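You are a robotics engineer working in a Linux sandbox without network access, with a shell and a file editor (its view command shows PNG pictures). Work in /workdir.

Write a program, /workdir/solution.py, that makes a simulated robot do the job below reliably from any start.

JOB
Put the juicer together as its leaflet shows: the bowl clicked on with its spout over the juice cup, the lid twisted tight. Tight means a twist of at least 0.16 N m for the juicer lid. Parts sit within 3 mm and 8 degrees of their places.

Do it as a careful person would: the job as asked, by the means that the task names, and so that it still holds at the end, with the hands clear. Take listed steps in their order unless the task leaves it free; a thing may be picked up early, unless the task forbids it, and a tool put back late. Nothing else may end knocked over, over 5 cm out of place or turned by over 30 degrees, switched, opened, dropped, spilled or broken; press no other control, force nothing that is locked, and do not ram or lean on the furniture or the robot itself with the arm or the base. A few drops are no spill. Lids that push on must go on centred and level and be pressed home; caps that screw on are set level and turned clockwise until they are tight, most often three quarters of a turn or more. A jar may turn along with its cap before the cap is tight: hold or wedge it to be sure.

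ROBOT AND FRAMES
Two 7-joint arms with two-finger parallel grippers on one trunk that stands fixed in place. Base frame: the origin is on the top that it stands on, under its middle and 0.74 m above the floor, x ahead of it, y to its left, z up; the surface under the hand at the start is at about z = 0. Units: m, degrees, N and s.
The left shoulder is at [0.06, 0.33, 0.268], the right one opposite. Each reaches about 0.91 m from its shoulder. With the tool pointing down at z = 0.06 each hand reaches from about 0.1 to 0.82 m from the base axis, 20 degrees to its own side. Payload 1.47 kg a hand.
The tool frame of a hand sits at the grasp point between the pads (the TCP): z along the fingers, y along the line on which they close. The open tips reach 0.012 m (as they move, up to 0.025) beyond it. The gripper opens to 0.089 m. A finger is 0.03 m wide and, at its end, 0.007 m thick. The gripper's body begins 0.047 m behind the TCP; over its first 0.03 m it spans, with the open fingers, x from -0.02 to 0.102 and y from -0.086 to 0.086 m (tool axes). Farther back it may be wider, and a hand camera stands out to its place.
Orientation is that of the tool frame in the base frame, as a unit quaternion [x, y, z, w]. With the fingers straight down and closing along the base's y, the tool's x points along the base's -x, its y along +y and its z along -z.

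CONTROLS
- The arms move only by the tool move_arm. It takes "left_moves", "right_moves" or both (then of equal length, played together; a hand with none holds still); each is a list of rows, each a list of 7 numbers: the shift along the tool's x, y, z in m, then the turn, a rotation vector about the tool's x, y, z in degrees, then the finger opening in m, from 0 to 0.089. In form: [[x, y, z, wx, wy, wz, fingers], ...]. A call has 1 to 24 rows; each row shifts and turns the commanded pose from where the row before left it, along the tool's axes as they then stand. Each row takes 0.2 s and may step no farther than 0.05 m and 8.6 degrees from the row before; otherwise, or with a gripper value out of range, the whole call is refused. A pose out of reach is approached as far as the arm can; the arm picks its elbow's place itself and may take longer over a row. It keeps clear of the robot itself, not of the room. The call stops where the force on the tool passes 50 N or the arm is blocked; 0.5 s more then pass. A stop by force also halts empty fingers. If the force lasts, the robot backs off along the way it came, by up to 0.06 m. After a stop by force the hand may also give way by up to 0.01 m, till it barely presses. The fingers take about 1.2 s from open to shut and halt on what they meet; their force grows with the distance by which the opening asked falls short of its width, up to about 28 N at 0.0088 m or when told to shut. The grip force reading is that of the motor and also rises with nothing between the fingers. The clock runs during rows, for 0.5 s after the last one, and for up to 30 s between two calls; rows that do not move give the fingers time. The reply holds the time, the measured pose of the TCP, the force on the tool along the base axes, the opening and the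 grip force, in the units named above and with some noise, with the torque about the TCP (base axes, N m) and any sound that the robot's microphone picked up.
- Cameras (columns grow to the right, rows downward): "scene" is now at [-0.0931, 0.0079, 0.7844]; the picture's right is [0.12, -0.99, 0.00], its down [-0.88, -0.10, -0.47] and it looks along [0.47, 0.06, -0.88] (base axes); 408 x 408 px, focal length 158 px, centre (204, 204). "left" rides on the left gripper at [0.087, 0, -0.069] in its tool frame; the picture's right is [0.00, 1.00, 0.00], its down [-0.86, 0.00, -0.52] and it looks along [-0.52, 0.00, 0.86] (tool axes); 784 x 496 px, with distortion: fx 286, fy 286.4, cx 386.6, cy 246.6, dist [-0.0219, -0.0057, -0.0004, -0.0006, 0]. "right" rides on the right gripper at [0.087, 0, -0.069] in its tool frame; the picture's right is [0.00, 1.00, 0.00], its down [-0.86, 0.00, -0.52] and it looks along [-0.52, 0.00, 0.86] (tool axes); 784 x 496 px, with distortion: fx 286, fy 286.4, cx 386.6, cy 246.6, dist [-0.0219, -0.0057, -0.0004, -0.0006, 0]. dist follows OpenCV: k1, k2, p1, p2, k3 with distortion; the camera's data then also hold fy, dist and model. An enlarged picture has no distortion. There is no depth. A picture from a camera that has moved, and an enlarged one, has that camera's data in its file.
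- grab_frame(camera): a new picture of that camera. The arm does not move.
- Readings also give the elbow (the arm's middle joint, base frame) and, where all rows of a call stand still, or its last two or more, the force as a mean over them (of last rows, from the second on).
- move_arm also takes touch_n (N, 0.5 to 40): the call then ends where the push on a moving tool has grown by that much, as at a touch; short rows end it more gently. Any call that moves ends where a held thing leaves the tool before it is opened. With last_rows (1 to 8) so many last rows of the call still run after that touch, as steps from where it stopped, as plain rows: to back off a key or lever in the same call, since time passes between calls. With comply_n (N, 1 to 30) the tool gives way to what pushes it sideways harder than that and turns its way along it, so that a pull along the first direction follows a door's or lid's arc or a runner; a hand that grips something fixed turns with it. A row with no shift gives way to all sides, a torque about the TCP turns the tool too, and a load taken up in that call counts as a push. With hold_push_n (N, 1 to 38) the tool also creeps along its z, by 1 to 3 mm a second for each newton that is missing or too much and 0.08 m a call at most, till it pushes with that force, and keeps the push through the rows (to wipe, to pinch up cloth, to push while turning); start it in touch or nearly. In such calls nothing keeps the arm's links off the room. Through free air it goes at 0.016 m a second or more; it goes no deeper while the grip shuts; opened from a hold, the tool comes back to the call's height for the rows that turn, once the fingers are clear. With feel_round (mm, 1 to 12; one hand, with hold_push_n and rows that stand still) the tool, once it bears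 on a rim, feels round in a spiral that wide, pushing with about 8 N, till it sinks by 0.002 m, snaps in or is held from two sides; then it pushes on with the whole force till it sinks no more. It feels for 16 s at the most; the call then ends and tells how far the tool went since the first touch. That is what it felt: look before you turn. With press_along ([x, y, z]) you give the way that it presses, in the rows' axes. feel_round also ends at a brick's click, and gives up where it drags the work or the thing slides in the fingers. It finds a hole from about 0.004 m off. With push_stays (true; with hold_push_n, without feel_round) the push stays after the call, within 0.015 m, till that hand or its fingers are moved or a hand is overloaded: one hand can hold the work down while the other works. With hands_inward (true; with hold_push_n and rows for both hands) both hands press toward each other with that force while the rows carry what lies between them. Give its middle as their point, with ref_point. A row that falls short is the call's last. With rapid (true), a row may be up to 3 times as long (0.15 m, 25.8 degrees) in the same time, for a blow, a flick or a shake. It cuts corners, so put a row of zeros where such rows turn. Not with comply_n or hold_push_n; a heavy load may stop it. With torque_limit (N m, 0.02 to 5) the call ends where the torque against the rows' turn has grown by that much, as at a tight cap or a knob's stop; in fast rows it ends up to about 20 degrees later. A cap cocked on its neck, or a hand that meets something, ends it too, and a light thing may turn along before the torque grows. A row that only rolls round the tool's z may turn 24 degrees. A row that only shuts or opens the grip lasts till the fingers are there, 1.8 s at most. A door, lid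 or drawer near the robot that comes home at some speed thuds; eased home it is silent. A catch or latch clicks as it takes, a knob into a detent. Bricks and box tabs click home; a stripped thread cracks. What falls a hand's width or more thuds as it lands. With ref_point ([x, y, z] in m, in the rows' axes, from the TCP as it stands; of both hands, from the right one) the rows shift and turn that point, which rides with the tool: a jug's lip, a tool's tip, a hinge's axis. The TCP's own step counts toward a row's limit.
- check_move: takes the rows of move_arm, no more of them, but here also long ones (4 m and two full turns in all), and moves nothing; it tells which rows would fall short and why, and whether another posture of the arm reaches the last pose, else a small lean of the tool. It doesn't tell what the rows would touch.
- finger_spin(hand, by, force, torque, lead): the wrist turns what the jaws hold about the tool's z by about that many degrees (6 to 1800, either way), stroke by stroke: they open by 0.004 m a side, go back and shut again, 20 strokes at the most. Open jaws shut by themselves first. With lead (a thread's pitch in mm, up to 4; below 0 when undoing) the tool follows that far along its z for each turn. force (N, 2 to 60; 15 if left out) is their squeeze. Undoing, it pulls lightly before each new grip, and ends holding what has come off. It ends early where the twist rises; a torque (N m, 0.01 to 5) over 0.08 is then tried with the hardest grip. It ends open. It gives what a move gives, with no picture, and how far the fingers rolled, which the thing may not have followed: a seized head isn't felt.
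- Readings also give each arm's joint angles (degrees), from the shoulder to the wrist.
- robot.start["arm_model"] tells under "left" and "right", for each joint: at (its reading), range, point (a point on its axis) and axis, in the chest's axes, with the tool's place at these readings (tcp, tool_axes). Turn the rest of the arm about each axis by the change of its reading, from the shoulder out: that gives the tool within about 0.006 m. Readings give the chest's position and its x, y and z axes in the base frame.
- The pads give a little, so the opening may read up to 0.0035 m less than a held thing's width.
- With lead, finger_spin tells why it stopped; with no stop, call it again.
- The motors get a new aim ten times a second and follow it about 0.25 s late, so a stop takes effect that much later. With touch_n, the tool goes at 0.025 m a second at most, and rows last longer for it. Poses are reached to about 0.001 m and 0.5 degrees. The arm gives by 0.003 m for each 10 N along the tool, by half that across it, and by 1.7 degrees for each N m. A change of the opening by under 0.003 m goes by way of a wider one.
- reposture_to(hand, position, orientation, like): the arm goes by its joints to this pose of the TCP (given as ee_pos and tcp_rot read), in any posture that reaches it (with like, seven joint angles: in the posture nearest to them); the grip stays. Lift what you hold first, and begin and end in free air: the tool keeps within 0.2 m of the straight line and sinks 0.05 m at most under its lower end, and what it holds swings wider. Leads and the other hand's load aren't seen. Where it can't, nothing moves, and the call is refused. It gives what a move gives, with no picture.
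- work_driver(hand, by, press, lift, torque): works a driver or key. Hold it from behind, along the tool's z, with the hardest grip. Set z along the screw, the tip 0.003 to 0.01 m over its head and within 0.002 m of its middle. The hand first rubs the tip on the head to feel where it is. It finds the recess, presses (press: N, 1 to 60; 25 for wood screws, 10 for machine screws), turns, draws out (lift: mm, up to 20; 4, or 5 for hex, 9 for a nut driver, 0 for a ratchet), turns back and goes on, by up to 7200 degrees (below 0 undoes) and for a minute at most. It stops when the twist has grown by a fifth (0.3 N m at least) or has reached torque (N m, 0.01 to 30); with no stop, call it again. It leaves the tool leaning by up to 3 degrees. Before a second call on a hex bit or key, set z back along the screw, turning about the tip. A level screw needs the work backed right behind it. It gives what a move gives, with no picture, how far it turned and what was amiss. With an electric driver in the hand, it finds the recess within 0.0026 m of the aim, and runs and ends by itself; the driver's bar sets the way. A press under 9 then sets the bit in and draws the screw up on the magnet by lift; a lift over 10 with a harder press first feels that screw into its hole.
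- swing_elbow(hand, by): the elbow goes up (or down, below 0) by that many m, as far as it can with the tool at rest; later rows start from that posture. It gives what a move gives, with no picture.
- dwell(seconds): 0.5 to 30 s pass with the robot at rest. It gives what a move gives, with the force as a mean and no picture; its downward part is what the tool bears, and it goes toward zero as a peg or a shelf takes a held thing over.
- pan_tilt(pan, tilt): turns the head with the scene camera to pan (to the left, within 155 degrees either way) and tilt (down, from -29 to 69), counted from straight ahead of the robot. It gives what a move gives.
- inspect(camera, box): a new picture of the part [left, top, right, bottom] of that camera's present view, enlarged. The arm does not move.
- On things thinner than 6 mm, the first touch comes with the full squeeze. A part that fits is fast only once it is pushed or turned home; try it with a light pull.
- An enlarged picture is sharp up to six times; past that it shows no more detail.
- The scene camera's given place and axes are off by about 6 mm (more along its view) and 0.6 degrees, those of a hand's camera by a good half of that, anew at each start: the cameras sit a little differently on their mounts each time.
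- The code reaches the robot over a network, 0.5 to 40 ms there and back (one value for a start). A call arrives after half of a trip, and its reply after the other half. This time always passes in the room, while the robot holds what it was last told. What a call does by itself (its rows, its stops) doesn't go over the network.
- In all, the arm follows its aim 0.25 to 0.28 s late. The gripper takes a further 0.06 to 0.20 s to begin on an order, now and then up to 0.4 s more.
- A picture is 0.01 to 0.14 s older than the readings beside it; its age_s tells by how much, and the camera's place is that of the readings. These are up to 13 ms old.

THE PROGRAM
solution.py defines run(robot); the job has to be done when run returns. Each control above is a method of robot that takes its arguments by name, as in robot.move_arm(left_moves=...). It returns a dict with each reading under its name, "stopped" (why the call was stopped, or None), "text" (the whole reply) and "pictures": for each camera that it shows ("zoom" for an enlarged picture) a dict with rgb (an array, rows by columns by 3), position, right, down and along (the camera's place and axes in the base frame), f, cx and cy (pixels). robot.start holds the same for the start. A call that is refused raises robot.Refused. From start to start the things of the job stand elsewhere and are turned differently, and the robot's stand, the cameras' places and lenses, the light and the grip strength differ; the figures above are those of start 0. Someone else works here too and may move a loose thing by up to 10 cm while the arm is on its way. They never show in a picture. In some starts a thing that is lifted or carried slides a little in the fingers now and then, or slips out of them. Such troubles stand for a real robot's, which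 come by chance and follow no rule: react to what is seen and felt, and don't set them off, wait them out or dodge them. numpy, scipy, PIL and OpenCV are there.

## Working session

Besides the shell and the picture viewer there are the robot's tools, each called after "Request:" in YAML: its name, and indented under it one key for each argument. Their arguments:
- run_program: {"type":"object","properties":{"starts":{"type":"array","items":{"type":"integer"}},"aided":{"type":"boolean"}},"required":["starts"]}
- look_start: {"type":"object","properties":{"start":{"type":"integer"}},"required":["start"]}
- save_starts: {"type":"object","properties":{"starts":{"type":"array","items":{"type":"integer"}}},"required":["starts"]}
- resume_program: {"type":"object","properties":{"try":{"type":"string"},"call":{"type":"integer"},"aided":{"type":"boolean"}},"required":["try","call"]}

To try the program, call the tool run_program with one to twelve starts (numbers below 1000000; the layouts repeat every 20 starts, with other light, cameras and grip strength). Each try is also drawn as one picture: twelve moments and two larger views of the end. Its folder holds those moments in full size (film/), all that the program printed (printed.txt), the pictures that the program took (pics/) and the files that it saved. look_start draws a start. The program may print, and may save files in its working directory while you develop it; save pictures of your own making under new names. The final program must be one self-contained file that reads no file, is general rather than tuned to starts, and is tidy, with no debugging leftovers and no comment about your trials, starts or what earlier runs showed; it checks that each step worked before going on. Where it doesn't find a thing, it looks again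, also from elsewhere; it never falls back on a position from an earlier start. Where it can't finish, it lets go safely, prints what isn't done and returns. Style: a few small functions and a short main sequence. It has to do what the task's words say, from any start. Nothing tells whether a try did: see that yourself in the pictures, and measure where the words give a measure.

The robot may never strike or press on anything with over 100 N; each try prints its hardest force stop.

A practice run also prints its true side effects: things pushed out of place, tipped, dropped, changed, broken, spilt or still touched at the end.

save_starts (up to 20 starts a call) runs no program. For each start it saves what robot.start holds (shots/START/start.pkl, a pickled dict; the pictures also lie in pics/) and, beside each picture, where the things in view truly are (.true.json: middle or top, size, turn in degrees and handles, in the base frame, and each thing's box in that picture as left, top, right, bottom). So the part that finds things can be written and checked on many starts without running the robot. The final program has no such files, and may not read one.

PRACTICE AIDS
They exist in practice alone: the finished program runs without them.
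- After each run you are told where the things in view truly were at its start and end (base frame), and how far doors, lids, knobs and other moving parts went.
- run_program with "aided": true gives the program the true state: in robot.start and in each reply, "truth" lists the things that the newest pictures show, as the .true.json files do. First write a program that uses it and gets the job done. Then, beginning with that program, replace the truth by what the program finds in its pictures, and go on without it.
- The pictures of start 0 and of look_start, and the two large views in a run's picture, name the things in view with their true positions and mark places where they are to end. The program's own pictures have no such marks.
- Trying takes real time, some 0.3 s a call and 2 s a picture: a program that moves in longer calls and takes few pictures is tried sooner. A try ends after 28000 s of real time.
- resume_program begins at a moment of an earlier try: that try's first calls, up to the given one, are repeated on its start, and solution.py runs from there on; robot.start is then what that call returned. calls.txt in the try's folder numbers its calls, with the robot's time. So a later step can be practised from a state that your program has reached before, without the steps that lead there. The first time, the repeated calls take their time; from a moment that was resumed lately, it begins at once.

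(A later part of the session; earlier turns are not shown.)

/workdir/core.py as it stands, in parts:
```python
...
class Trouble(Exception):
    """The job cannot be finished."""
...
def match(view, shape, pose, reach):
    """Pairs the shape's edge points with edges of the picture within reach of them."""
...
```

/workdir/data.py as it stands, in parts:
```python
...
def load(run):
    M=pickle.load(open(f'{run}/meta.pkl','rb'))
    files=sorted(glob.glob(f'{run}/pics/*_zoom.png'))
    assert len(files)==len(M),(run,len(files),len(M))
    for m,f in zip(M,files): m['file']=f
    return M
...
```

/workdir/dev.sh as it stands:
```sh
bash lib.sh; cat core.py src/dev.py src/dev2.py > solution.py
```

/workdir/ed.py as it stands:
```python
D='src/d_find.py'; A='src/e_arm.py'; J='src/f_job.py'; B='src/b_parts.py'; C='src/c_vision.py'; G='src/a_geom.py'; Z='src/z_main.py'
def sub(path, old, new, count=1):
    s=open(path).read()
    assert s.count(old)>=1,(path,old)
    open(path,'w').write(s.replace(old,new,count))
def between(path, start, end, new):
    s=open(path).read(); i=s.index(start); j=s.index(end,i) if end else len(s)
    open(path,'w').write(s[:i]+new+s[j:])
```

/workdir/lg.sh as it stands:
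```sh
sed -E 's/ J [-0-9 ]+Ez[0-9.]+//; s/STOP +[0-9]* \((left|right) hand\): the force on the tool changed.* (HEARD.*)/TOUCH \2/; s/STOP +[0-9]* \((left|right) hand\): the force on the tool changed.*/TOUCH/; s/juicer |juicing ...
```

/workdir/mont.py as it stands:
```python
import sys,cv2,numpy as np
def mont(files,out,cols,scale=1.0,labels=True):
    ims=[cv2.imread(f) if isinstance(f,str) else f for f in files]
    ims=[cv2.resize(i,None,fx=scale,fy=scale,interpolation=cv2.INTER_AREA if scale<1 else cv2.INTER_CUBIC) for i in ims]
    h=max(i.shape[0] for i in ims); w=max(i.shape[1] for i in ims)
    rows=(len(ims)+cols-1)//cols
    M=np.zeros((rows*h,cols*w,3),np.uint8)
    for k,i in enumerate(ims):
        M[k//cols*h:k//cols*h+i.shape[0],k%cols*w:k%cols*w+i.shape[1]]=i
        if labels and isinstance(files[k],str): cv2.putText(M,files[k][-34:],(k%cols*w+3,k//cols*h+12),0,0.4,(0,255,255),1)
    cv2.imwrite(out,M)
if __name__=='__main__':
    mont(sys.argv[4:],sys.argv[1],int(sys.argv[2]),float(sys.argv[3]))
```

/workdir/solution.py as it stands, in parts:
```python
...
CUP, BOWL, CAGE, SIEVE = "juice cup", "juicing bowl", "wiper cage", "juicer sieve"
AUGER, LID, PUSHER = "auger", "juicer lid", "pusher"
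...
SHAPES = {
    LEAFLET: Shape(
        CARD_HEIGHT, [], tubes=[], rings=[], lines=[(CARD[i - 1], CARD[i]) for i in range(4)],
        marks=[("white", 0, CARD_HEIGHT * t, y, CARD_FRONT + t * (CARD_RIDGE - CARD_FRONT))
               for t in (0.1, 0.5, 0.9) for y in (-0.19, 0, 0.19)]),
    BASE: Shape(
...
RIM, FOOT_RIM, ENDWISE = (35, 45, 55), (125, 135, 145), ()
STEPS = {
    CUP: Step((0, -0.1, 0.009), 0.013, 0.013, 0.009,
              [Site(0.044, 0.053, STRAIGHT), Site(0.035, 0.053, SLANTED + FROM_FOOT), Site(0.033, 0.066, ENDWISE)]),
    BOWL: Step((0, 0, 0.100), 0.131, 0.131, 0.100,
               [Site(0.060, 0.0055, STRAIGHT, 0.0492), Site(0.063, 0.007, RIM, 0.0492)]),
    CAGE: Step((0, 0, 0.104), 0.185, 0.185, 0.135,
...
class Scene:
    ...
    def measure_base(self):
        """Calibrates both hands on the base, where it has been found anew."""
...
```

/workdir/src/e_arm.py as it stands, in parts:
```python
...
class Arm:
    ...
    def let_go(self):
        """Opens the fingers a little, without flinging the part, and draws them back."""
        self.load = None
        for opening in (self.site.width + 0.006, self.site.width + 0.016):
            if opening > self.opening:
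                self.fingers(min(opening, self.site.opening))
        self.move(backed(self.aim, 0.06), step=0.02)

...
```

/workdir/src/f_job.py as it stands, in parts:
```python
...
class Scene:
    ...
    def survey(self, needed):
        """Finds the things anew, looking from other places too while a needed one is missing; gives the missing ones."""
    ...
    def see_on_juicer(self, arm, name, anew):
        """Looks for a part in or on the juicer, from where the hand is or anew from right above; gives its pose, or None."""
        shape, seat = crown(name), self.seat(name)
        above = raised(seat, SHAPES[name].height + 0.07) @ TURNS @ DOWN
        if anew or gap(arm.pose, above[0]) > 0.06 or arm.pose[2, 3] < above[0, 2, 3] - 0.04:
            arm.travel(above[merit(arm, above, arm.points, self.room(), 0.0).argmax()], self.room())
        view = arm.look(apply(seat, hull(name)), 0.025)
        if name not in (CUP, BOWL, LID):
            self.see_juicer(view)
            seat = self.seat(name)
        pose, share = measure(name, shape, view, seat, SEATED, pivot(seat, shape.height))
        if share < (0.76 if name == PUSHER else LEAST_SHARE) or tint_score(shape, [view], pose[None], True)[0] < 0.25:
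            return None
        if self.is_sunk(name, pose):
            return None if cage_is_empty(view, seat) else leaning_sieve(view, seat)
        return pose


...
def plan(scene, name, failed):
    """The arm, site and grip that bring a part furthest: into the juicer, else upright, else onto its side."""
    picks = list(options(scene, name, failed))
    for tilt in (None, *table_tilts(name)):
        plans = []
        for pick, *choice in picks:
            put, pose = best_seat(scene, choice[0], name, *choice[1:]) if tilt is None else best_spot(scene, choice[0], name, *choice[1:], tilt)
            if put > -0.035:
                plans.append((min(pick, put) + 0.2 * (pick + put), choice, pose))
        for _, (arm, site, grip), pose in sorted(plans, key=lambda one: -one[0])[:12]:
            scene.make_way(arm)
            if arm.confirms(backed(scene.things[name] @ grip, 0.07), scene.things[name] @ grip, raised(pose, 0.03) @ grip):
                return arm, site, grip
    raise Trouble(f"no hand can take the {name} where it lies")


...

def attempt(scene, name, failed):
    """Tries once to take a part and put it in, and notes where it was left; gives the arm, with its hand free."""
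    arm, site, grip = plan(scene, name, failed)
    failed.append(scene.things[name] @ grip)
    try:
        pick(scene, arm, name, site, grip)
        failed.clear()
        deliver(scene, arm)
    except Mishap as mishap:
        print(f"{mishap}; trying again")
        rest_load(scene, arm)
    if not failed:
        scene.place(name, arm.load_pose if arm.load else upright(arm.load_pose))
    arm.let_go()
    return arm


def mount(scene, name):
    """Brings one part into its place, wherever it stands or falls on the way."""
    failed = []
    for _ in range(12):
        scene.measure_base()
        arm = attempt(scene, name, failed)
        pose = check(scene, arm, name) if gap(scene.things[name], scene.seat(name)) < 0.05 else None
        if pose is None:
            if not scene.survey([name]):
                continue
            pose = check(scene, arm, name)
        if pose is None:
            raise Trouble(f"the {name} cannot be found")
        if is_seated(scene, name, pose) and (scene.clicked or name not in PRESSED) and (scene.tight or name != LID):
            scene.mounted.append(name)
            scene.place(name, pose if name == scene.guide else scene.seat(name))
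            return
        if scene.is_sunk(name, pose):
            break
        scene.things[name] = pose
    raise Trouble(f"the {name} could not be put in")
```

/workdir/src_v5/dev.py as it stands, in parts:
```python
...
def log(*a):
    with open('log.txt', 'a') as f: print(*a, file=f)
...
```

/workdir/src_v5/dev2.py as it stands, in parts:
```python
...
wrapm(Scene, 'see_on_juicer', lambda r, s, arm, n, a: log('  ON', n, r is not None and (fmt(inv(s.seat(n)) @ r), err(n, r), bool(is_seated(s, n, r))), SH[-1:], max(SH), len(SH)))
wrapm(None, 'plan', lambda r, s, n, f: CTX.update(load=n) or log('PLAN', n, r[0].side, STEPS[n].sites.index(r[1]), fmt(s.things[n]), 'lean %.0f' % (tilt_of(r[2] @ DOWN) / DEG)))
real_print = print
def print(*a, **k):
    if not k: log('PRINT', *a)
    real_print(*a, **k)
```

```bash
cd /workdir; cat > e4.py <<'EOF'
from ed import *
sub(J, '''into the juicer, else upright, else onto its side."""''', '''into the juicer, else upright, else onto its side; or None."""''')
sub(J, '''    raise Trouble(f"no hand can take the {name} where it lies")
''', '''    return None
''')
sub(J, '''def attempt(scene, name, failed):
    """Tries once to take a part and put it in, and notes where it was left; gives the arm, with its hand free."""
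    arm, site, grip = plan(scene, name, failed)
''', '''def attempt(scene, name, failed, arm, site, grip):
    """Tries once to take a part and put it in, notes where it was left and frees the hand."""
''')
sub(J, '''    arm.let_go()
    return arm
''', '''    arm.let_go()
''')
sub(J, '''        arm = attempt(scene, name, failed)
''', '''        choice = plan(scene, name, failed)
        if choice is None:
            print(f"no hand can take the {name} where it seems to lie; looking again")
            scene.survey([name])
            continue
        attempt(scene, name, failed, *choice)
        arm = choice[0]
''')
sub('src/dev.py', "CTX.update(load=n) or log(", "CTX.update(load=n) or r and log(")
EOF
python e4.py; bash dev.sh; cat runs/03[0-9]*/log.txt | grep ^END | sed -E 's/.* ieve ([0-9.]+)\/.*/\1/' | sort -n | tr '\n' ' '; echo;  cat runs/03[0-9]*/log.txt | grep ^END | sed -E 's/.* cup ([0-9.]+)\/.*/\1/' | sort -n | tr '\n' ' '; echo; cat runs/03[0-9]*/log.txt | grep ^END | sed -E 's/.* cage ([0-9.]+)\/.*/\1/' | sort -n | tr '\n' ' '; cat src/dev2.py | head -60
```

```text
0.2 0.4 0.5 0.5 0.8 0.9 1.2 1.2 1.2 1.3 1.3 1.3 1.5 1.5 1.5 1.6 1.6 1.7 1.8 1.8 1.8 1.9 1.9 1.9 1.9 1.9 2.0 2.0 2.0 2.1 2.2 2.2 2.2 2.2 2.3 2.4 2.5 2.6 2.6 2.6 32.0 413.4 
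0.2 0.2 0.2 0.4 0.5 0.5 0.5 0.5 0.6 0.6 0.7 0.7 0.7 0.7 0.8 0.8 0.8 0.9 0.9 0.9 0.9 0.9 1.0 1.1 1.1 1.1 1.2 1.2 1.3 1.3 1.4 1.4 1.4 1.5 1.5 1.6 1.6 1.6 1.6 1.7 1.9 2.1 
0.2 0.4 0.5 0.5 0.5 0.5 0.5 0.5 0.6 0.7 0.8 0.8 0.8 0.8 0.8 0.9 0.9 0.9 0.9 1.0 1.0 1.1 1.1 1.2 1.2 1.2 1.2 1.2 1.2 1.3 1.4 1.4 1.4 1.4 1.4 1.5 1.5 1.6 1.6 1.7 30.1 577.7 def wrapm(cls, name, after):
    real = getattr(cls, name) if cls else globals()[name]
    def wrapped(*a, **k):
        t = time.process_time(); SH.clear()
        try: r = real(*a, **k)
        except (Mishap, Trouble) as e:
            log('  FAIL', name, e, SH[-3:], max(SH, default=0)); raise
        after(r, *a); 
        if time.process_time() - t > 8: log('  SLOW', name, '%.0fs' % (time.process_time() - t))
        return r
    wrapped.__name__ = name
    if cls: setattr(cls, name, wrapped)
    else: globals()[name] = wrapped
SH = []
real_fit = fit
def fit(*a, **k):
    r = real_fit(*a, **k); SH.append(round(float(r[1]), 2)); return r
def err(n, T):
    t = TRUTH.get(n)
    if not t: return 'T?'
    if n == LEAFLET: return 'd %.0f' % (1000 * np.linalg.norm(T[:2, 3] - t['centre'][:2]))
    if n in (BASE, BOWL): d = T[:3, 3] - tpose(t)[:3, 3]
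    else: d = (T @ pose_of(z=SHAPES[n].height / 2))[:3, 3] - t['centre']
    return 'd(%.1f %.1f %.1f)%s%s Tt%s' % (*d * 1000, ' dy%.1f' % (wrap(yaw_of(T) - t['yaw'] * DEG) / DEG) if n in (BASE, BOWL) else '', ' !!' if np.linalg.norm(d) > .003 else '', t['tilt'])
def ctx(name, get):
    real = getattr(Scene, name)
    def wrapped(s, arm, *a):
        n = get(s, arm, *a); CTX.update(name=n, mount=arm.mount.copy(), things=dict(s.things), mounted=list(s.mounted), grip=arm.grip, site=arm.site and vars(arm.site))
        return real(s, arm, *a)
    setattr(Scene, name, wrapped)
ctx('size_up', lambda s, arm, h: s.guide); ctx('sight', lambda s, arm, n: n); ctx('see_load', lambda s, arm, *a: arm.load); ctx('see_on_juicer', lambda s, arm, n, a: n)
real_cand = Scene.candidates
def candidates(s, n, v, reach):
    for r in real_cand(s, n, v, reach):
        if not (reach == 0 and r[1] > SURE_SCORE): log('  FIND', n, reach, '%.2f' % r[1], fmt(r[0]), err(n, r[0]))
        CTX.update(name=n, mounts=[a.mount.copy() for a in s.arms], things=dict(s.things), recognised=list(s.recognised), cand=r[0])
        yield r
Scene.candidates = candidates
wrapm(Scene, 'examine', lambda r, s, n, p, st: log('    EXAM', n, '%.2f' % r[1], fmt(r[0]), err(n, r[0])))
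wrapm(Scene, 'sight', lambda r, s, arm, n: log('  SIGHT', n, fmt(r[1]), err(n, r[1]), max(SH), len(SH)))
wrapm(Scene, 'calibrate', lambda r, s, arm: log('  CAL', arm.side, (arm.mount * [1e3, 1e3, 1e3, 57, 57, 57]).round(2), err(BASE, s.things[BASE])))
wrapm(Scene, 'see_load', lambda r, s, arm, *o: log('  LOAD', arm.load, fmt(arm.load_pose), err(arm.load, arm.load_pose), max(SH), len(SH), 'slid %.1f' % (1000 * gap(arm.load_pose, arm.pose @ inv(CTX['grip'])))))
wrapm(Scene, 'see_juicer', lambda r, s, v: log('  JUICER', r, err(BASE, s.things[BASE]), max(SH), len(SH)))
wrapm(Scene, 'see_on_juicer', lambda r, s, arm, n, a: log('  ON', n, r is not None and (fmt(inv(s.seat(n)) @ r), err(n, r), bool(is_seated(s, n, r))), SH[-1:], max(SH), len(SH)))
wrapm(None, 'plan', lambda r, s, n, f: CTX.update(load=n) or log('PLAN', n, r[0].side, STEPS[n].sites.index(r[1]), fmt(s.things[n]), 'lean %.0f' % (tilt_of(r[2] @ DOWN) / DEG)))
real_print = print
def print(*a, **k):
    if not k: log('PRINT', *a)
    real_print(*a, **k)Traceback (most recent call last):
  File "/workdir/e4.py", line 25, in <module>
    sub('src/dev.py', "CTX.update(load=n) or log(", "CTX.update(load=n) or r and log(")
    ~~~^^^^^^^^^^^^^^^^^^^^^^^^^^^^^^^^^^^^^^^^^^^^^^^^^^^^^^^^^^^^^^^^^^^^^^^^^^^^^^^^
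  File "/workdir/ed.py", line 4, in sub
    assert s.count(old)>=1,(path,old)
           ^^^^^^^^^^^^^^^
AssertionError: ('src/dev.py', 'CTX.update(load=n) or log(')
```

```bash
cd /workdir; python - <<'EOF'
from ed import *
sub('src/dev2.py', "CTX.update(load=n) or log(", "CTX.update(load=n) or r and log(")
EOF
bash dev.sh; cat > src/dev3.py <<'EOF'


# ===== forced endwise test
real_mount = mount
def mount(scene, name):
    global table_tilts, options
    if name in (CUP, AUGER, PUSHER):
        scene.measure_base()
        rt, ro = table_tilts, options
        table_tilts = lambda n: (SHAPES[n].lying,)
        for want in (lambda o: o[2] is STEPS[name].sites[1] and o[3][2, 2] > -0.7, lambda o: o[2].leans == ENDWISE):
            options = lambda s, n, f: filter(want, ro(s, n, f))
            c = plan(scene, name, [])
            log('FORCED', c and STEPS[name].sites.index(c[1]))
            if c:
                attempt(scene, name, [], *c); scene.survey([name])
        table_tilts, options = rt, ro
    real_mount(scene, name)
EOF
cat src/dev3.py >> solution.py
```

```text
(no output)
```

Request:
run_program:
  starts: [60,63]
  aided: true

```text
start 60: the program ran to its end; ended at 717 s after 501 calls; force stops 1, the hardest at 54 N; side effects: none; picture: runs/036_start60/film.png
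truly, at the start (base frame, m): juicer base middle [0.271, -0.068, 0.066], turned -114.0 degrees; wiper cage middle [0.26, 0.393, 0.042], turned 152.0 degrees; juicer sieve middle [0.412, -0.4, 0.043], turned -85.0 degrees; auger middle [0.219, -0.237, 0.043], turned 93.0 degrees; pusher middle [0.202, 0.509, 0.042], turned 73.0 degrees; juice cup middle [0.282, 0.111, 0.033], turned 53.0 degrees; juicing bowl middle [0.378, -0.281, 0.047], turned -85.0 degrees; juicer lid middle [0.403, 0.35, 0.041], turned -90.0 degrees; juicer leaflet middle [0.496, 0.05, 0.133], turned -90.0 degrees; right juicer tray middle [0.306, -0.333, 0.006], turned -85.0 degrees
truly, at the end (base frame, m): juicer base middle [0.271, -0.068, 0.066], turned -114.0 degrees; wiper cage middle [0.303, -0.083, 0.142], turned 80.0 degrees; juicer sieve middle [0.303, -0.083, 0.143], turned -14.0 degrees; pusher middle [0.304, -0.084, 0.226], turned 131.0 degrees; juice cup middle [0.213, -0.042, 0.042], turned -55.0 degrees; juicing bowl middle [0.275, -0.093, 0.143], turned -109.0 degrees; juicer lid middle [0.304, -0.083, 0.211], turned 83.0 degrees; right juicer tray middle [0.306, -0.333, 0.006], turned -85.0 degrees; left juicer tray middle [0.308, 0.415, 0.006], turned -90.0 degrees
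the juice cup needs another grip; trying again
the juice cup lies otherwise than it seemed; trying again
the juice cup lies otherwise than it seemed; trying again
the juice cup needs another grip; trying again
the juice cup is in place
the juicing bowl is in place
the wiper cage is in place
the juicer sieve has left the fingers; trying again
the juicer sieve is in place
the left hand did not get through; trying again
the auger is in place
the juicer lid is in place
the pusher needs another grip; trying again
the pusher needs another grip; trying again
the pusher needs another grip; trying again
the pusher needs another grip; trying again
the pusher is in place

start 63: the program ran to its end; ended at 745 s after 504 calls; force stops 0; side effects: none; picture: runs/036_start63/film.png
truly, at the start (base frame, m): juicer base middle [0.293, 0.168, 0.066], turned -153.0 degrees; wiper cage middle [0.455, 0.528, 0.042], turned -92.0 degrees; juicer sieve middle [0.481, -0.365, 0.043], turned 144.0 degrees; auger middle [0.287, -0.423, 0.039], turned 135.0 degrees; pusher middle [0.268, 0.383, 0.042], turned 41.0 degrees; juice cup middle [0.324, 0.491, 0.037], turned 58.0 degrees; juicing bowl middle [0.321, -0.175, 0.047], turned 112.0 degrees; juicer lid middle [0.445, 0.399, 0.041], turned -92.0 degrees; juicer leaflet middle [0.546, 0.1, 0.133], turned -90.0 degrees; right juicer tray middle [0.358, -0.265, 0.006], turned -90.0 degrees; left juicer tray middle [0.352, 0.467, 0.006], turned -92.0 degrees
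truly, at the end (base frame, m): juicer base middle [0.293, 0.168, 0.066], turned -153.0 degrees; wiper cage middle [0.308, 0.135, 0.142], turned -155.0 degrees; juicer sieve middle [0.307, 0.135, 0.143], turned -156.0 degrees; pusher middle [0.309, 0.134, 0.226], turned -11.0 degrees; juice cup middle [0.264, 0.224, 0.042], turned -118.0 degrees; juicing bowl middle [0.281, 0.148, 0.143], turned -153.0 degrees; juicer lid middle [0.309, 0.135, 0.211], turned 104.0 degrees; left juicer tray middle [0.352, 0.467, 0.006], turned -92.0 degrees; right juicer tray middle [0.358, -0.265, 0.006], turned -90.0 degrees
the juice cup needs another grip; trying again
the juice cup needs another grip; trying again
the juice cup needs another grip; trying again
the juice cup is in place
the juicing bowl is in place
the wiper cage is in place
the juicer sieve is in place
the auger needs another grip; trying again
the auger needs another grip; trying again
the auger needs another grip; trying again
the auger is in place
the juicer lid is in place
the pusher needs another grip; trying again
the pusher needs another grip; trying again
the pusher needs another grip; trying again
the pusher is in place
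```

```bash
cd /workdir; for s in 60 63; do W=150 bash lg.sh runs/036_start$s | grep -E "FORCED|PLAN|PRINT|STOP|END|FAIL|!!" | grep -vE "FIND|EXAM|is in place" | head -50; done
```

```text
  SIGHT base (309.7 -80.6 -4.0 y-114 t0.0) d(5.4 2.2 -4.0) dy0.0 !! Tt0 0.84 4
  SIGHT base (304.6 -77.0 -4.4 y-114 t0.0) d(0.2 5.9 -4.4) dy0.2 !! Tt0 0.9 4
  SIGHT base (299.1 -80.8 -3.4 y-114 t0.0) d(-5.3 2.0 -3.4) dy0.3 !! Tt0 0.92 4
  SIGHT base (300.0 -87.3 -4.5 y-111 t0.0) d(-4.3 -4.4 -4.5) dy2.9 !! Tt0 0.87 4
  SIGHT base (309.3 -86.6 -0.4 y-114 t0.0) d(4.9 -3.8 -0.4) dy0.2 !! Tt0 0.91 4
  SIGHT base (309.7 -80.7 -0.8 y-114 t0.0) d(5.4 2.2 -0.8) dy0.0 !! Tt0 0.94 4
  SIGHT base (304.6 -77.7 -0.3 y-114 t0.0) d(0.3 5.1 -0.3) dy0.1 !! Tt0 0.88 4
  SIGHT base (300.4 -81.0 -0.7 y-114 t0.0) d(-3.9 1.9 -0.7) dy0.1 !! Tt0 0.89 4
PLAN cup left 1 (288.8 110.7 1.0 y-38 t0.0) lean 50
FORCED 1
PRINT the cup needs another grip; trying again
PLAN cup left 2 (174.5 124.7 28.6 y-110 t90.2) lean 90
FORCED 2
PRINT the cup lies otherwise than it seemed; trying again
PLAN cup right 1 (239.2 106.5 27.6 y71 t90.1) lean 75
PRINT the cup lies otherwise than it seemed; trying again
PLAN cup left 1 (178.1 128.7 28.0 y-110 t91.7) lean 60
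PRINT the cup needs another grip; trying again
117 198s l rest_load>put_down (173.9 84.7 47.8 y59 t59.2) F [-0.9, -0.6, 0.1] Tz 0.04 w54.1 STOP  9 (left hand): the arm was blocked (forearm on somet
PLAN cup right 0 (168.3 74.5 6.2 y149 t0.7) lean 10
PLAN bowl right 0 (406.0 -258.7 1.4 y-84 t0.0) lean 0
PLAN cage left 0 (255.7 392.6 2.1 y129 t0.0) lean 0
PLAN sieve right 0 (418.3 -398.7 2.6 y-26 t0.0) lean 0
218 336s r lower>size_up>travel (395.7 -326.5 140.5 y-157 t0.6) F [1.4, 0.5, -0.2] Tz -0.02 w0.0 STOP  3 (right hand): the held thing left the tool; t
PRINT the sieve has left the fingers; trying again
PLAN sieve right 0 (412.3 -340.8 0.7 y155 t0.0) lean 0
  ON sieve ('(0.4 0.8 1.0 y-0 t1.9)', 'd(4.1 -1.8 1.0) !! Tt0', True) [0.72] 0.83 6
PLAN auger left 1 (224.1 -235.9 1.6 y68 t0.0) lean 50
FORCED 1
295 439s l pick>travel (202.2 -183.5 144.9 y105 t50.9) F [0.3, -0.7, -0.2] Tz -0.02 w83.0 STOP  3 (left hand): the force on the tool passed its limit 
PRINT the left hand did not get through; trying again
FORCED None
PLAN auger right 0 (224.1 -235.9 1.6 y68 t0.0) lean 0
PLAN lid left 0 (406.0 354.8 4.8 y-94 t0.0) lean 0
  SIGHT lid (402.0 347.5 0.5 y-94 t0.0) d(-1.0 -2.5 -3.5) !! Tt0 0.72 4
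PLAN pusher left 1 (195.9 508.3 -0.7 y58 t0.0) lean 50
FORCED 1
  SIGHT pusher (201.9 508.6 -1.7 y58 t10.7) d(-3.8 5.6 -6.4) !! Tt0 0.6 3
  LOAD pusher (187.9 532.3 2.5 y58 t5.4) d(-13.8 26.4 -20.6) !! Tt0 0.66 53 slid 29.7
PRINT the pusher needs another grip; trying again
  LOAD pusher (320.5 12.1 49.8 y39 t84.4) d(2.8 -14.7 -32.5) !! Tt80 0.85 159 slid 0.7
PLAN pusher left 3 (319.5 28.1 14.0 y119 t85.2) lean 90
FORCED 3
PRINT the pusher needs another grip; trying again
PLAN pusher left 1 (222.4 82.4 18.6 y70 t85.1) lean 30
PRINT the pusher needs another grip; trying again
438 633s l rest_load>put_down>travel (259.1 127.1 132.5 y117 t5.9) F [-0.6, -0.9, 0.4] Tz 0.01 w0.1 STOP  13 (left hand): the held thing left the tool
PLAN pusher left 1 (269.5 128.7 19.5 y-166 t85.0) lean 40
PRINT the pusher needs another grip; trying again
PLAN pusher left 0 (239.9 115.6 -0.5 y-110 t0.2) lean 0
  SIGHT base (303.7 135.3 4.8 y-154 t0.0) d(-5.9 -0.2 4.8) dy-0.7 !! Tt0 0.87 4
  SIGHT base (305.0 132.9 -0.0 y-140 t0.0) d(-4.6 -2.6 -0.0) dy12.7 !! Tt0 0.62 4
  SIGHT base (313.5 131.3 4.4 y-154 t0.0) d(3.9 -4.2 4.4) dy-1.4 !! Tt0 0.82 4
  SIGHT base (314.5 136.5 3.9 y-153 t0.5) d(4.9 1.0 3.9) dy-0.3 !! Tt0 0.9 4
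  SIGHT base (310.1 139.7 4.2 y-153 t0.0) d(0.6 4.2 4.2) dy-0.4 !! Tt0 0.93 4
  SIGHT base (305.4 138.3 3.1 y-153 t0.0) d(-4.1 2.8 3.1) dy0.1 !! Tt0 0.92 4
  SIGHT base (304.2 132.8 2.9 y-153 t0.0) d(-5.4 -2.6 2.9) dy0.1 !! Tt0 0.87 4
  SIGHT base (308.8 129.6 3.5 y-153 t0.6) d(-0.7 -5.9 3.5) dy-0.2 !! Tt0 0.86 4
PLAN cup right 1 (324.1 487.3 2.9 y-9 t0.0) lean 50
FORCED 1
PRINT the cup needs another grip; trying again
PLAN cup left 2 (185.7 -23.7 27.0 y0 t89.9) lean 90
FORCED 2
PRINT the cup needs another grip; trying again
PLAN cup left 1 (148.8 54.9 26.5 y-120 t89.9) lean 60
PRINT the cup needs another grip; trying again
PLAN cup left 0 (178.9 148.4 -0.3 y-110 t0.2) lean 10
PLAN bowl right 0 (291.0 -213.3 2.4 y109 t0.0) lean 0
PLAN cage left 0 (456.3 525.1 3.0 y71 t0.0) lean 0
PLAN sieve right 0 (478.4 -359.3 2.2 y-43 t0.0) lean 0
PLAN auger right 1 (284.4 -418.0 1.8 y177 t0.0) lean 50
FORCED 1
PRINT the auger needs another grip; trying again
PLAN auger left 3 (303.7 43.3 20.2 y-180 t83.9) lean 90
FORCED 3
  LOAD auger (289.4 56.3 34.4 y180 t84.1) d(-17.4 9.9 -6.6) !! Tt85 0.7 53 slid 19.4
PRINT the auger needs another grip; trying again
  LOAD auger (217.7 22.0 53.5 y169 t84.3) d(-3.9 12.1 -12.6) !! Tt84 0.74 53 slid 3.7
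PLAN auger right 1 (217.0 22.9 13.3 y170 t83.9) lean 75
PRINT the auger needs another grip; trying again
PLAN auger left 0 (285.1 -8.9 2.3 y-165 t9.6) lean 10
PLAN lid left 0 (447.1 393.9 2.8 y-24 t0.0) lean 10
PLAN pusher left 1 (265.1 382.1 -2.3 y-119 t0.0) lean 50
FORCED 1
  SIGHT pusher (270.1 383.9 0.9 y-119 t6.8) d(-2.2 -0.4 -3.4) !! Tt0 0.65 3
PRINT the pusher needs another grip; trying again
PLAN pusher left 3 (406.6 222.8 18.8 y170 t84.9) lean 90
FORCED 3
PRINT the pusher needs another grip; trying again
PLAN pusher left 1 (273.7 339.9 22.8 y160 t85.0) lean 50
PRINT the pusher needs another grip; trying again
PLAN pusher left 0 (266.2 376.5 4.5 y-110 t0.3) lean 0
END  cup 0.6/0 t0 bowl 1.4/0 t0 dy0 cage 1.6/0 t0 ieve 2.6/0 t0 uger 0.6/0 t0  lid 0.7/1 t0 sher 1.6/1 t0
```

```bash
cd /workdir; grep -nE "^(10[5-9]|11[0-9]|12[0-1]) " runs/036_start60/log.txt | cut -c1-260 | head -20; grep -nE "^(29[0-9]|30[0-1]) " runs/036_start60/log.txt | cut -c1-260; grep -E "^(117|295)" runs/036_start60/calls.txt | cut -c1-400; grep END runs/036_start60/log.txt
```

```text
99:106 179s l pick (248.1 102.4 99.6 y161 t30.0) F [0.2, 0.4, 0.0] Tz 0.01 w78.0 J 29 1 13 139 12 69 16 Ez0.56  
100:107 181s l pick (231.0 109.0 68.8 y161 t30.0) F [0.5, 0.1, 0.1] Tz 0.02 w78.0 J 30 3 14 143 13 63 16 Ez0.56  
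101:108 183s l pick (214.2 113.7 37.7 y161 t30.0) F [0.6, -0.2, -0.6] Tz 0.0 w78.0 J 30 5 15 147 14 56 15 Ez0.56  
102:109 185s l pick>fingers (214.5 114.2 37.7 y161 t30.0) F [-0.4, 0.1, 0.4] Tz 0.02 w54.1 J 30 5 14 147 14 56 15 Ez0.56  
103:110 186s l  (214.5 113.7 57.9 y161 t30.1) F [-0.7, -0.2, -0.1] Tz 0.02 w54.1 J 30 2 15 147 14 60 15 Ez0.56  
106:112 187s l rest_load>put_down>travel (214.8 114.1 88.9 y161 t30.2) F [0.4, 0.1, 0.6] Tz 0.02 w54.1 J 30 -3 14 146 15 66 15 Ez0.56  
107:113 193s l rest_load>put_down>travel (177.5 86.9 92.6 y60 t60.1) F [-0.2, 0.3, -0.4] Tz -0.02 w54.1 J 85 -82 -112 172 -53 43 -74 Ez0.29  
108:114 194s l rest_load>put_down>travel (177.9 85.8 69.4 y60 t60.1) F [0.9, 0.4, -0.7] Tz 0.0 w54.1 J 89 -80 -118 170 -57 40 -75 Ez0.29  
110:116 195s l rest_load>put_down (177.7 86.7 61.6 y60 t59.2) F [0.3, -0.4, -0.4] Tz -0.01 w54.1 J 90 -80 -120 170 -58 39 -75 Ez0.30  
111:117 198s l rest_load>put_down (173.9 84.7 47.8 y59 t59.2) F [-0.9, -0.6, 0.1] Tz 0.04 w54.1 J 93 -80 -123 169 -61 38 -76 Ez0.29 STOP  9 (left hand): the arm was blocked (forearm on something outside); the commanded pose is now th 
112:118 199s l let_go>fingers (173.2 84.8 47.6 y59 t59.2) F [0.4, 0.2, 0.8] Tz -0.01 w58.6 J 93 -80 -124 169 -62 37 -76 Ez0.29  
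113:119 200s l let_go>fingers (172.8 84.2 48.4 y59 t59.5) F [0.4, 0.3, -0.1] Tz -0.01 w68.8 J 93 -80 -124 169 -61 37 -76 Ez0.29  
114:120 201s l let_go (200.7 130.4 77.9 y59 t59.5) F [-0.1, 0.5, 0.2] Tz 0.01 w68.8 J 77 -81 -110 168 -47 53 -84 Ez0.29  
115:121 202s l survey>overview>park>travel (200.2 131.0 152.8 y59 t59.3) F [-0.1, -0.4, 0.3] Tz -0.03 w68.8 J 72 -88 -92 170 -35 62 -75 Ez0.28  
286:291 431s r plan>make_way>park>travel (306.3 -83.9 235.6 y174 t0.1) F [0.7, 0.3, -0.6] Tz 0.03 w29.8 J 19 -26 23 139 11 66 42 Ez0.55  
287:292 433s r plan>make_way>park>travel (429.6 -299.9 420.9 y-180 t7.7) F [-0.4, 0.7, 0.0] Tz 0.01 w29.8 J 9 -25 -3 111 -2 86 6 Ez0.56  
290:294 438s l pick>travel (204.6 -174.7 211.6 y108 t50.0) F [-0.8, 0.2, -0.2] Tz 0.01 w76.8 J 69 -2 9 150 15 -19 -10 Ez0.56  
291:295 439s l pick>travel (202.2 -183.5 144.9 y105 t50.9) F [0.3, -0.7, -0.2] Tz -0.02 w83.0 J 75 13 7 148 21 -33 -17 Ez0.54 STOP  3 (left hand): the force on the tool passed its limit at 54 N (the readings are from after the  
293:296 440s l let_go (184.1 -140.3 184.4 y105 t51.6) F [0.1, 0.1, 0.3] Tz 0.06 w77.4 J 74 -2 9 158 23 -29 -17 Ez0.56  
294:297 442s l survey>overview>park>travel (183.3 -140.7 192.5 y105 t51.9) F [-0.3, 0.2, 0.6] Tz 0.01 w77.4 J 74 -3 9 158 23 -28 -16 Ez0.56  
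295:298 446s l survey>overview>park>travel (429.7 461.6 413.5 y-180 t7.7) F [0.0, 0.6, 0.1] Tz 0.01 w77.4 J -2 -21 -15 109 -2 85 -16 Ez0.56  
296:299 447s l survey>overview>park>travel (430.7 460.3 419.3 y-180 t7.6) F [-0.5, 0.3, -0.2] Tz 0.0 w77.4 J -2 -21 -14 107 -3 86 -16 Ez0.56  
117 197.5 s move_arm
295 439.0 s move_arm
END  cup 0.2/0 t0 bowl 1.1/0 t0 dy5 cage 1.4/0 t0 ieve 1.4/0 t0 uger 0.4/0 t0  lid 0.4/1 t0 sher 1.2/1 t0
```

View /workdir/runs/036_start60/film.png

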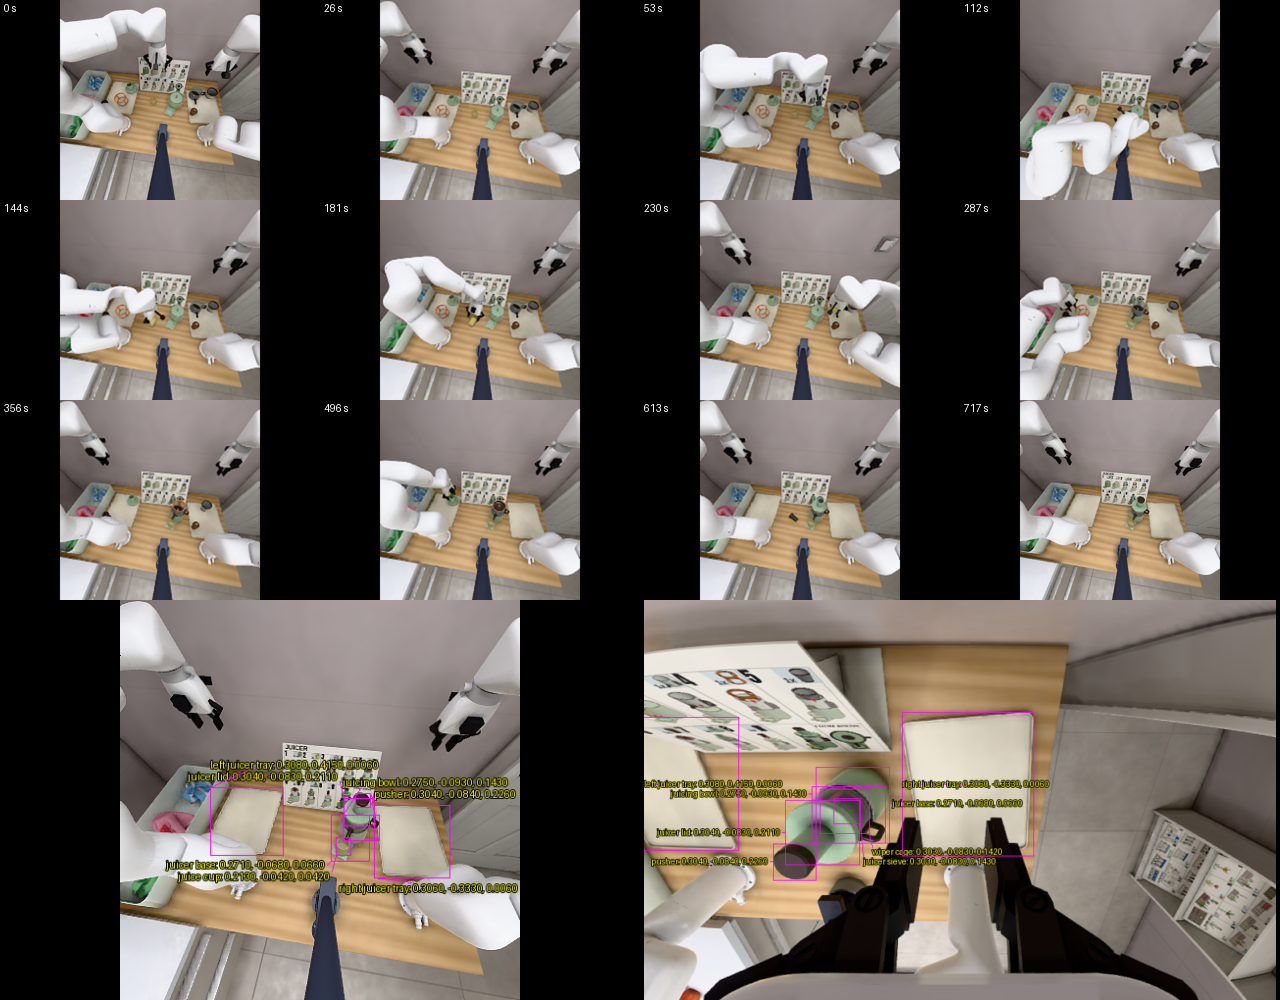

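```bash
cd /workdir; grep -hE "blocked|passed its limit" runs/0[23]*/log.txt | cut -c1-210 | head; cat > t41.py <<'EOF'
import re,glob,numpy as np
R=[]
for f in glob.glob('runs/0[23]*/log.txt'):
    for l in open(f):
        m=re.match(r'(\d+) \d+s ([lr]) (\S*) \(([-\d.]+) ([-\d.]+) ([-\d.]+) y([-\d]+) t([\d.]+)\).* J ((?:-?\d+ ){7})Ez([\d.]+)',l)
        if m: R.append((f,m[1],m[2],m[3],*map(float,m.groups()[3:8]),list(map(int,m[9].split())),float(m[10])))
print(len(R))
low=[r for r in R if r[-1]<0.42]
print(len(low), len(set(r[0] for r in low)))
seen=set()
for r in sorted(low,key=lambda r:r[-1]):
    if r[0] not in seen: seen.add(r[0]); print(r[0][5:-8],*r[1:])
print(np.percentile([r[9][3] for r in R],[50,90,99,99.9,100]))
EOF
python t41.py | head -30
```

```text
297 402s l put_down>travel (303.5 97.3 115.2 y161 t3.5) F [-0.7, -0.7, 0.2] Tz 0.04 w45.3 J 48 -17 -4 156 -4 38 28 Ez0.56 STOP  24 (left hand): the force on the tool passed its limit at 50 N (the readings are f
338 456s l put_down>travel (312.6 57.7 116.9 y134 t9.7) F [-2.0, 2.0, 1.7] Tz -0.02 w45.2 J 49 -2 -2 138 0 54 1 Ez0.57 STOP  15 (left hand): the force on the tool passed its limit at 50 N (the readings are from
286 409s r put_down>travel (225.2 -33.1 112.7 y-114 t0.2) F [-0.7, -0.7, -2.7] Tz 0.02 w45.9 J 31 -16 31 152 12 43 -15 Ez0.56 STOP  24 (right hand): the force on the tool passed its limit at 50 N (the readings 
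141 243s l pick (299.9 230.9 71.8 y-97 t38.7) F [-0.9, -1.5, 0.8] Tz -0.05 w77.2 J -24 -3 67 150 -28 62 146 Ez0.56 STOP  1 (left hand): the force on the tool passed its limit at 50 N (the readings are from afte
252 402s l pick (594.1 444.9 88.1 y-47 t10.3) F [-0.9, -0.6, 0.8] Tz 0.01 w72.6 J 15 25 -32 114 33 44 95 Ez0.51 STOP  5 (left hand): the force on the tool passed its limit at 50 N (the readings are from after t
263 417s l pick>travel (585.2 457.1 421.0 y124 t9.9) F [-0.3, -0.2, 0.2] Tz 0.0 w72.6 J 23 20 -56 68 27 98 -83 Ez0.53 STOP  14 (left hand): the force on the tool passed its limit at 50 N (the readings are from 
274 428s l pick>travel (587.4 428.3 418.3 y-120 t14.6) F [-1.2, 1.4, 6.9] Tz -0.03 w72.9 J 16 2 -25 87 -5 77 52 Ez0.56 STOP  3 (left hand): the force on the tool passed its limit at 50 N (the readings are from 
284 439s l pick>travel (586.6 439.0 412.6 y63 t12.4) F [-12.9, 3.4, 8.1] Tz -0.03 w73.0 J 27 5 -40 86 -1 79 -128 Ez0.56 STOP  3 (left hand): the force on the tool passed its limit at 53 N (the readings are from
117 198s l rest_load>put_down (173.9 84.7 47.8 y59 t59.2) F [-0.9, -0.6, 0.1] Tz 0.04 w54.1 J 93 -80 -123 169 -61 38 -76 Ez0.29 STOP  9 (left hand): the arm was blocked (forearm on something outside); the comma
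295 439s l pick>travel (202.2 -183.5 144.9 y105 t50.9) F [0.3, -0.7, -0.2] Tz -0.02 w83.0 J 75 13 7 148 21 -33 -17 Ez0.54 STOP  3 (left hand): the force on the tool passed its limit at 54 N (the readings are fr
13937
85 27
036_start60 121 l survey>overview>park>travel 200.2 131.0 152.8 59.0 59.3 [72, -88, -92, 170, -35, 62, -75] 0.28
036_start63 55 r pick 322.6 479.4 47.5 -89.0 49.9 [58, 78, 28, 50, 3, 11, -40] 0.29
032_start37 239 l survey>overview>park>travel 214.3 217.8 155.7 60.0 49.4 [57, -86, -79, 166, -29, 79, -82] 0.3
021_start1 210 r pick 362.9 452.8 82.3 -115.0 40.2 [56, 70, 25, 52, -46, 24, 28] 0.32
021_start4 54 l survey>overview>park>travel 321.2 406.0 154.8 150.0 30.0 [14, -80, -64, 173, -50, 55, -27] 0.34
033_start43 69 l let_go 256.8 236.6 131.5 117.0 10.4 [61, -80, -50, 175, -49, 73, -7] 0.35
035_start57 156 r pick>travel 239.2 -433.8 162.1 -96.0 0.3 [20, -76, -44, 166, -43, 86, -74] 0.37
034_start55 129 r pick>travel 247.2 -366.0 162.3 -105.0 0.2 [32, -76, -38, 169, -37, 84, -50] 0.38
034_start57 193 r pick>travel 247.2 -436.1 162.3 -97.0 0.2 [24, -75, -46, 165, -45, 86, -71] 0.38
033_start41 282 l pick>travel 163.0 489.4 157.4 -127.0 0.3 [-16, -75, -38, 170, -37, 84, 31] 0.38
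033_start50 201 l pick>travel 485.1 432.8 93.7 92.0 57.4 [93, -60, -115, 106, -4, 76, -106] 0.39
033_start53 37 r measure_base>calibrate>travel 176.8 -68.1 288.4 144.0 0.1 [-14, -71, 44, 136, 43, 103, 53] 0.4
034_start54 203 r pick>travel 230.5 -365.3 164.2 -132.0 9.9 [42, -73, -37, 166, -38, 93, -14] 0.4
034_start53 37 r measure_base>calibrate>travel 176.0 -67.8 289.2 144.0 0.2 [-14, -70, 45, 136, 43, 104, 53] 0.4
035_start107 269 l pick>travel 235.7 447.7 154.8 -147.0 0.3 [14, -71, -44, 167, -42, 81, 37] 0.4
033_start42 70 l lower>size_up>travel 217.7 291.3 228.0 -166.0 0.3 [37, -74, -15, 163, -14, 90, 46] 0.4
023_start3 54 l plan>make_way>park>travel 256.9 235.4 151.5 125.0 10.4 [49, -72, -33, 175, -31, 65, -9] 0.4
035_start87 159 r pick>travel 185.3 -224.0 414.9 -175.0 54.6 [19, -71, 40, 137, -17, 100, 28] 0.4
027_start1 217 l pick>travel 165.1 500.4 156.0 -127.0 0.0 [-18, -71, -38, 169, -36, 80, 29] 0.4
028_start15 124 r pick>travel 245.6 -373.2 158.5 -103.0 0.1 [20, -70, -32, 171, -30, 78, -62] 0.41
021_start5 107 l pick 456.8 -215.6 94.1 100.0 0.5 [38, 52, 26, 66, -22, 66, -16] 0.41
024_start12 91 r pick 301.4 278.1 47.1 4.0 10.7 [66, 52, 8, 71, -19, 63, -103] 0.41
027_start13 38 r measure_base>calibrate>travel 192.2 -43.2 290.3 144.0 0.2 [-19, -69, 48, 131, 46, 103, 52] 0.41
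035_start68 255 l pick>travel 258.5 514.3 154.8 93.0 0.4 [21, -66, -57, 156, -51, 80, -86] 0.41
035_start62 75 l lower>size_up>travel 217.9 291.9 228.6 -167.0 0.0 [32, -72, -12, 163, -11, 89, 42] 0.41
035_start63 73 l plan>make_way>park>travel 255.6 236.4 151.4 117.0 10.2 [47, -70, -32, 175, -28, 65, -20] 0.41
024_start13 21 r calibrate>travel 193.1 -42.7 290.4 144.0 0.1 [-20, -69, 48, 131, 46, 104, 52] 0.41
[140. 167. 179. 181. 181.]
```

```bash
cd /workdir; W=140 bash lg.sh runs/036_start60 | awk '/PLAN pusher left 1 \(195/{f=1} f{print; n++} n>24{exit}'; python - <<'EOF'
import pickle
M=pickle.load(open('runs/036_start60/meta.pkl','rb'))
print([(m['n'],m['stack'].split('>')[-3]) for m in M if m.get('name')=='pusher' and m['n']>330 and 'survey' not in m['stack']][:14])
EOF
cat ov.py | head -40
```

```text
PLAN pusher left 1 (195.9 508.3 -0.7 y58 t0.0) lean 50
FORCED 1
377 551s l pick>travel (226.0 451.1 174.3 y118 t49.6) F [-0.2, -0.8, 1.0] Tz 0.0 w72.7  
378 552s l pick>travel (226.4 449.1 120.2 y118 t50.1) F [-0.4, 0.0, -0.5] Tz -0.05 w72.7  
  SIGHT pusher (201.9 508.6 -1.7 y58 t10.7) d(-3.8 5.6 -6.4) !! Tt0 0.6 3
380 554s l pick (221.2 471.9 128.4 y118 t39.3) F [0.0, -0.3, 0.4] Tz 0.0 w72.7  
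381 556s l pick (210.5 491.3 99.7 y118 t39.3) F [-0.4, -0.8, 0.1] Tz 0.0 w72.7  
382 558s l pick (199.5 510.9 73.3 y118 t39.3) F [-0.9, 0.2, 0.1] Tz 0.0 w72.7  
383 560s l pick>fingers (199.6 510.8 73.5 y118 t39.4) F [0.0, 0.1, 0.5] Tz -0.02 w48.4  
384 560s l  (198.9 511.2 92.7 y118 t39.2) F [0.1, -0.6, -0.7] Tz 0.0 w48.4  
  LOAD pusher (187.9 532.3 2.5 y58 t5.4) d(-13.8 26.4 -20.6) !! Tt0 0.66 53 slid 29.7
PRINT the pusher needs another grip; trying again
386 562s l rest_load>put_down>travel (198.0 511.2 141.4 y118 t39.2) F [-0.1, 0.4, -0.9] Tz -0.01 w48.4  
387 566s l rest_load>put_down>travel (306.7 94.8 112.0 y101 t40.4) F [0.4, -0.6, -0.6] Tz -0.02 w48.4  
388 567s l rest_load>put_down>travel (305.6 95.0 89.0 y101 t40.3) F [0.1, 0.6, 0.0] Tz 0.01 w48.4  
  LOAD pusher (320.5 12.1 49.8 y39 t84.4) d(2.8 -14.7 -32.5) !! Tt80 0.85 159 slid 0.7
392 572s l rest_load>put_down (305.7 95.9 77.2 y101 t41.1) F [-0.5, 0.4, -0.8] Tz -0.03 w48.4  
393 574s l rest_load>put_down (307.1 96.5 50.4 y101 t41.1) F [0.1, -0.4, -0.3] Tz 0.0 w48.4  
394 576s l let_go>fingers (307.2 96.6 50.4 y101 t41.1) F [0.6, 0.8, 0.3] Tz -0.02 w54.1  
395 577s l let_go>fingers (307.2 96.6 50.4 y101 t41.1) F [0.0, -0.3, -0.3] Tz -0.01 w63.9  
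396 578s l let_go (299.8 135.0 94.1 y101 t41.1) F [0.1, -0.2, 0.0] Tz 0.01 w63.9  
397 579s l survey>overview>park>travel (300.3 133.8 156.4 y101 t40.9) F [-0.2, -0.4, 0.6] Tz 0.01 w63.9  
398 582s l survey>overview>park>travel (432.7 460.9 421.3 y180 t8.3) F [0.1, 0.0, 0.8] Tz 0.0 w63.9  
PLAN pusher left 3 (319.5 28.1 14.0 y119 t85.2) lean 90
FORCED 3
[(379, 'sight'), (385, 'see_load'), (389, 'see_load'), (390, 'see_load'), (391, 'see_load'), (405, 'sight'), (411, 'see_load'), (416, 'see_load'), (430, 'sight'), (436, 'see_load'), (452, 'sight'), (458, 'see_load'), (462, 'see_load'), (476, 'sight')]
"""ov.py RUN n1,n2,.. [cols] [scale]: overlay of the true pose"""
from data import *
from mont import mont
import sys
run=sys.argv[1]; ns=[int(x) for x in sys.argv[2].split(',')]
out=[]
for m in load(run):
    if m['n'] in ns:
        v=view(m,m.get('mount',np.zeros(6))); n=m.get('name')
        img=cv2.imread(m['file'])
        if len(sys.argv)<=5 and n in m['truth'] and m['truth'][n]['tilt']<2: draw(v,SHAPES[n],tpose(m['truth'][n]),img)
        cv2.putText(img,'%d %s'%(m['n'],n),(3,14),0,.5,(0,255,255)); out.append(img)
mont(out,'v/a.png',int(sys.argv[3]) if len(sys.argv)>3 else 2,float(sys.argv[4]) if len(sys.argv)>4 else 1)
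```

```bash
cd /workdir; python ov.py runs/036_start60 379,385,389,391 2 0.8
```

```text
(no output)
```

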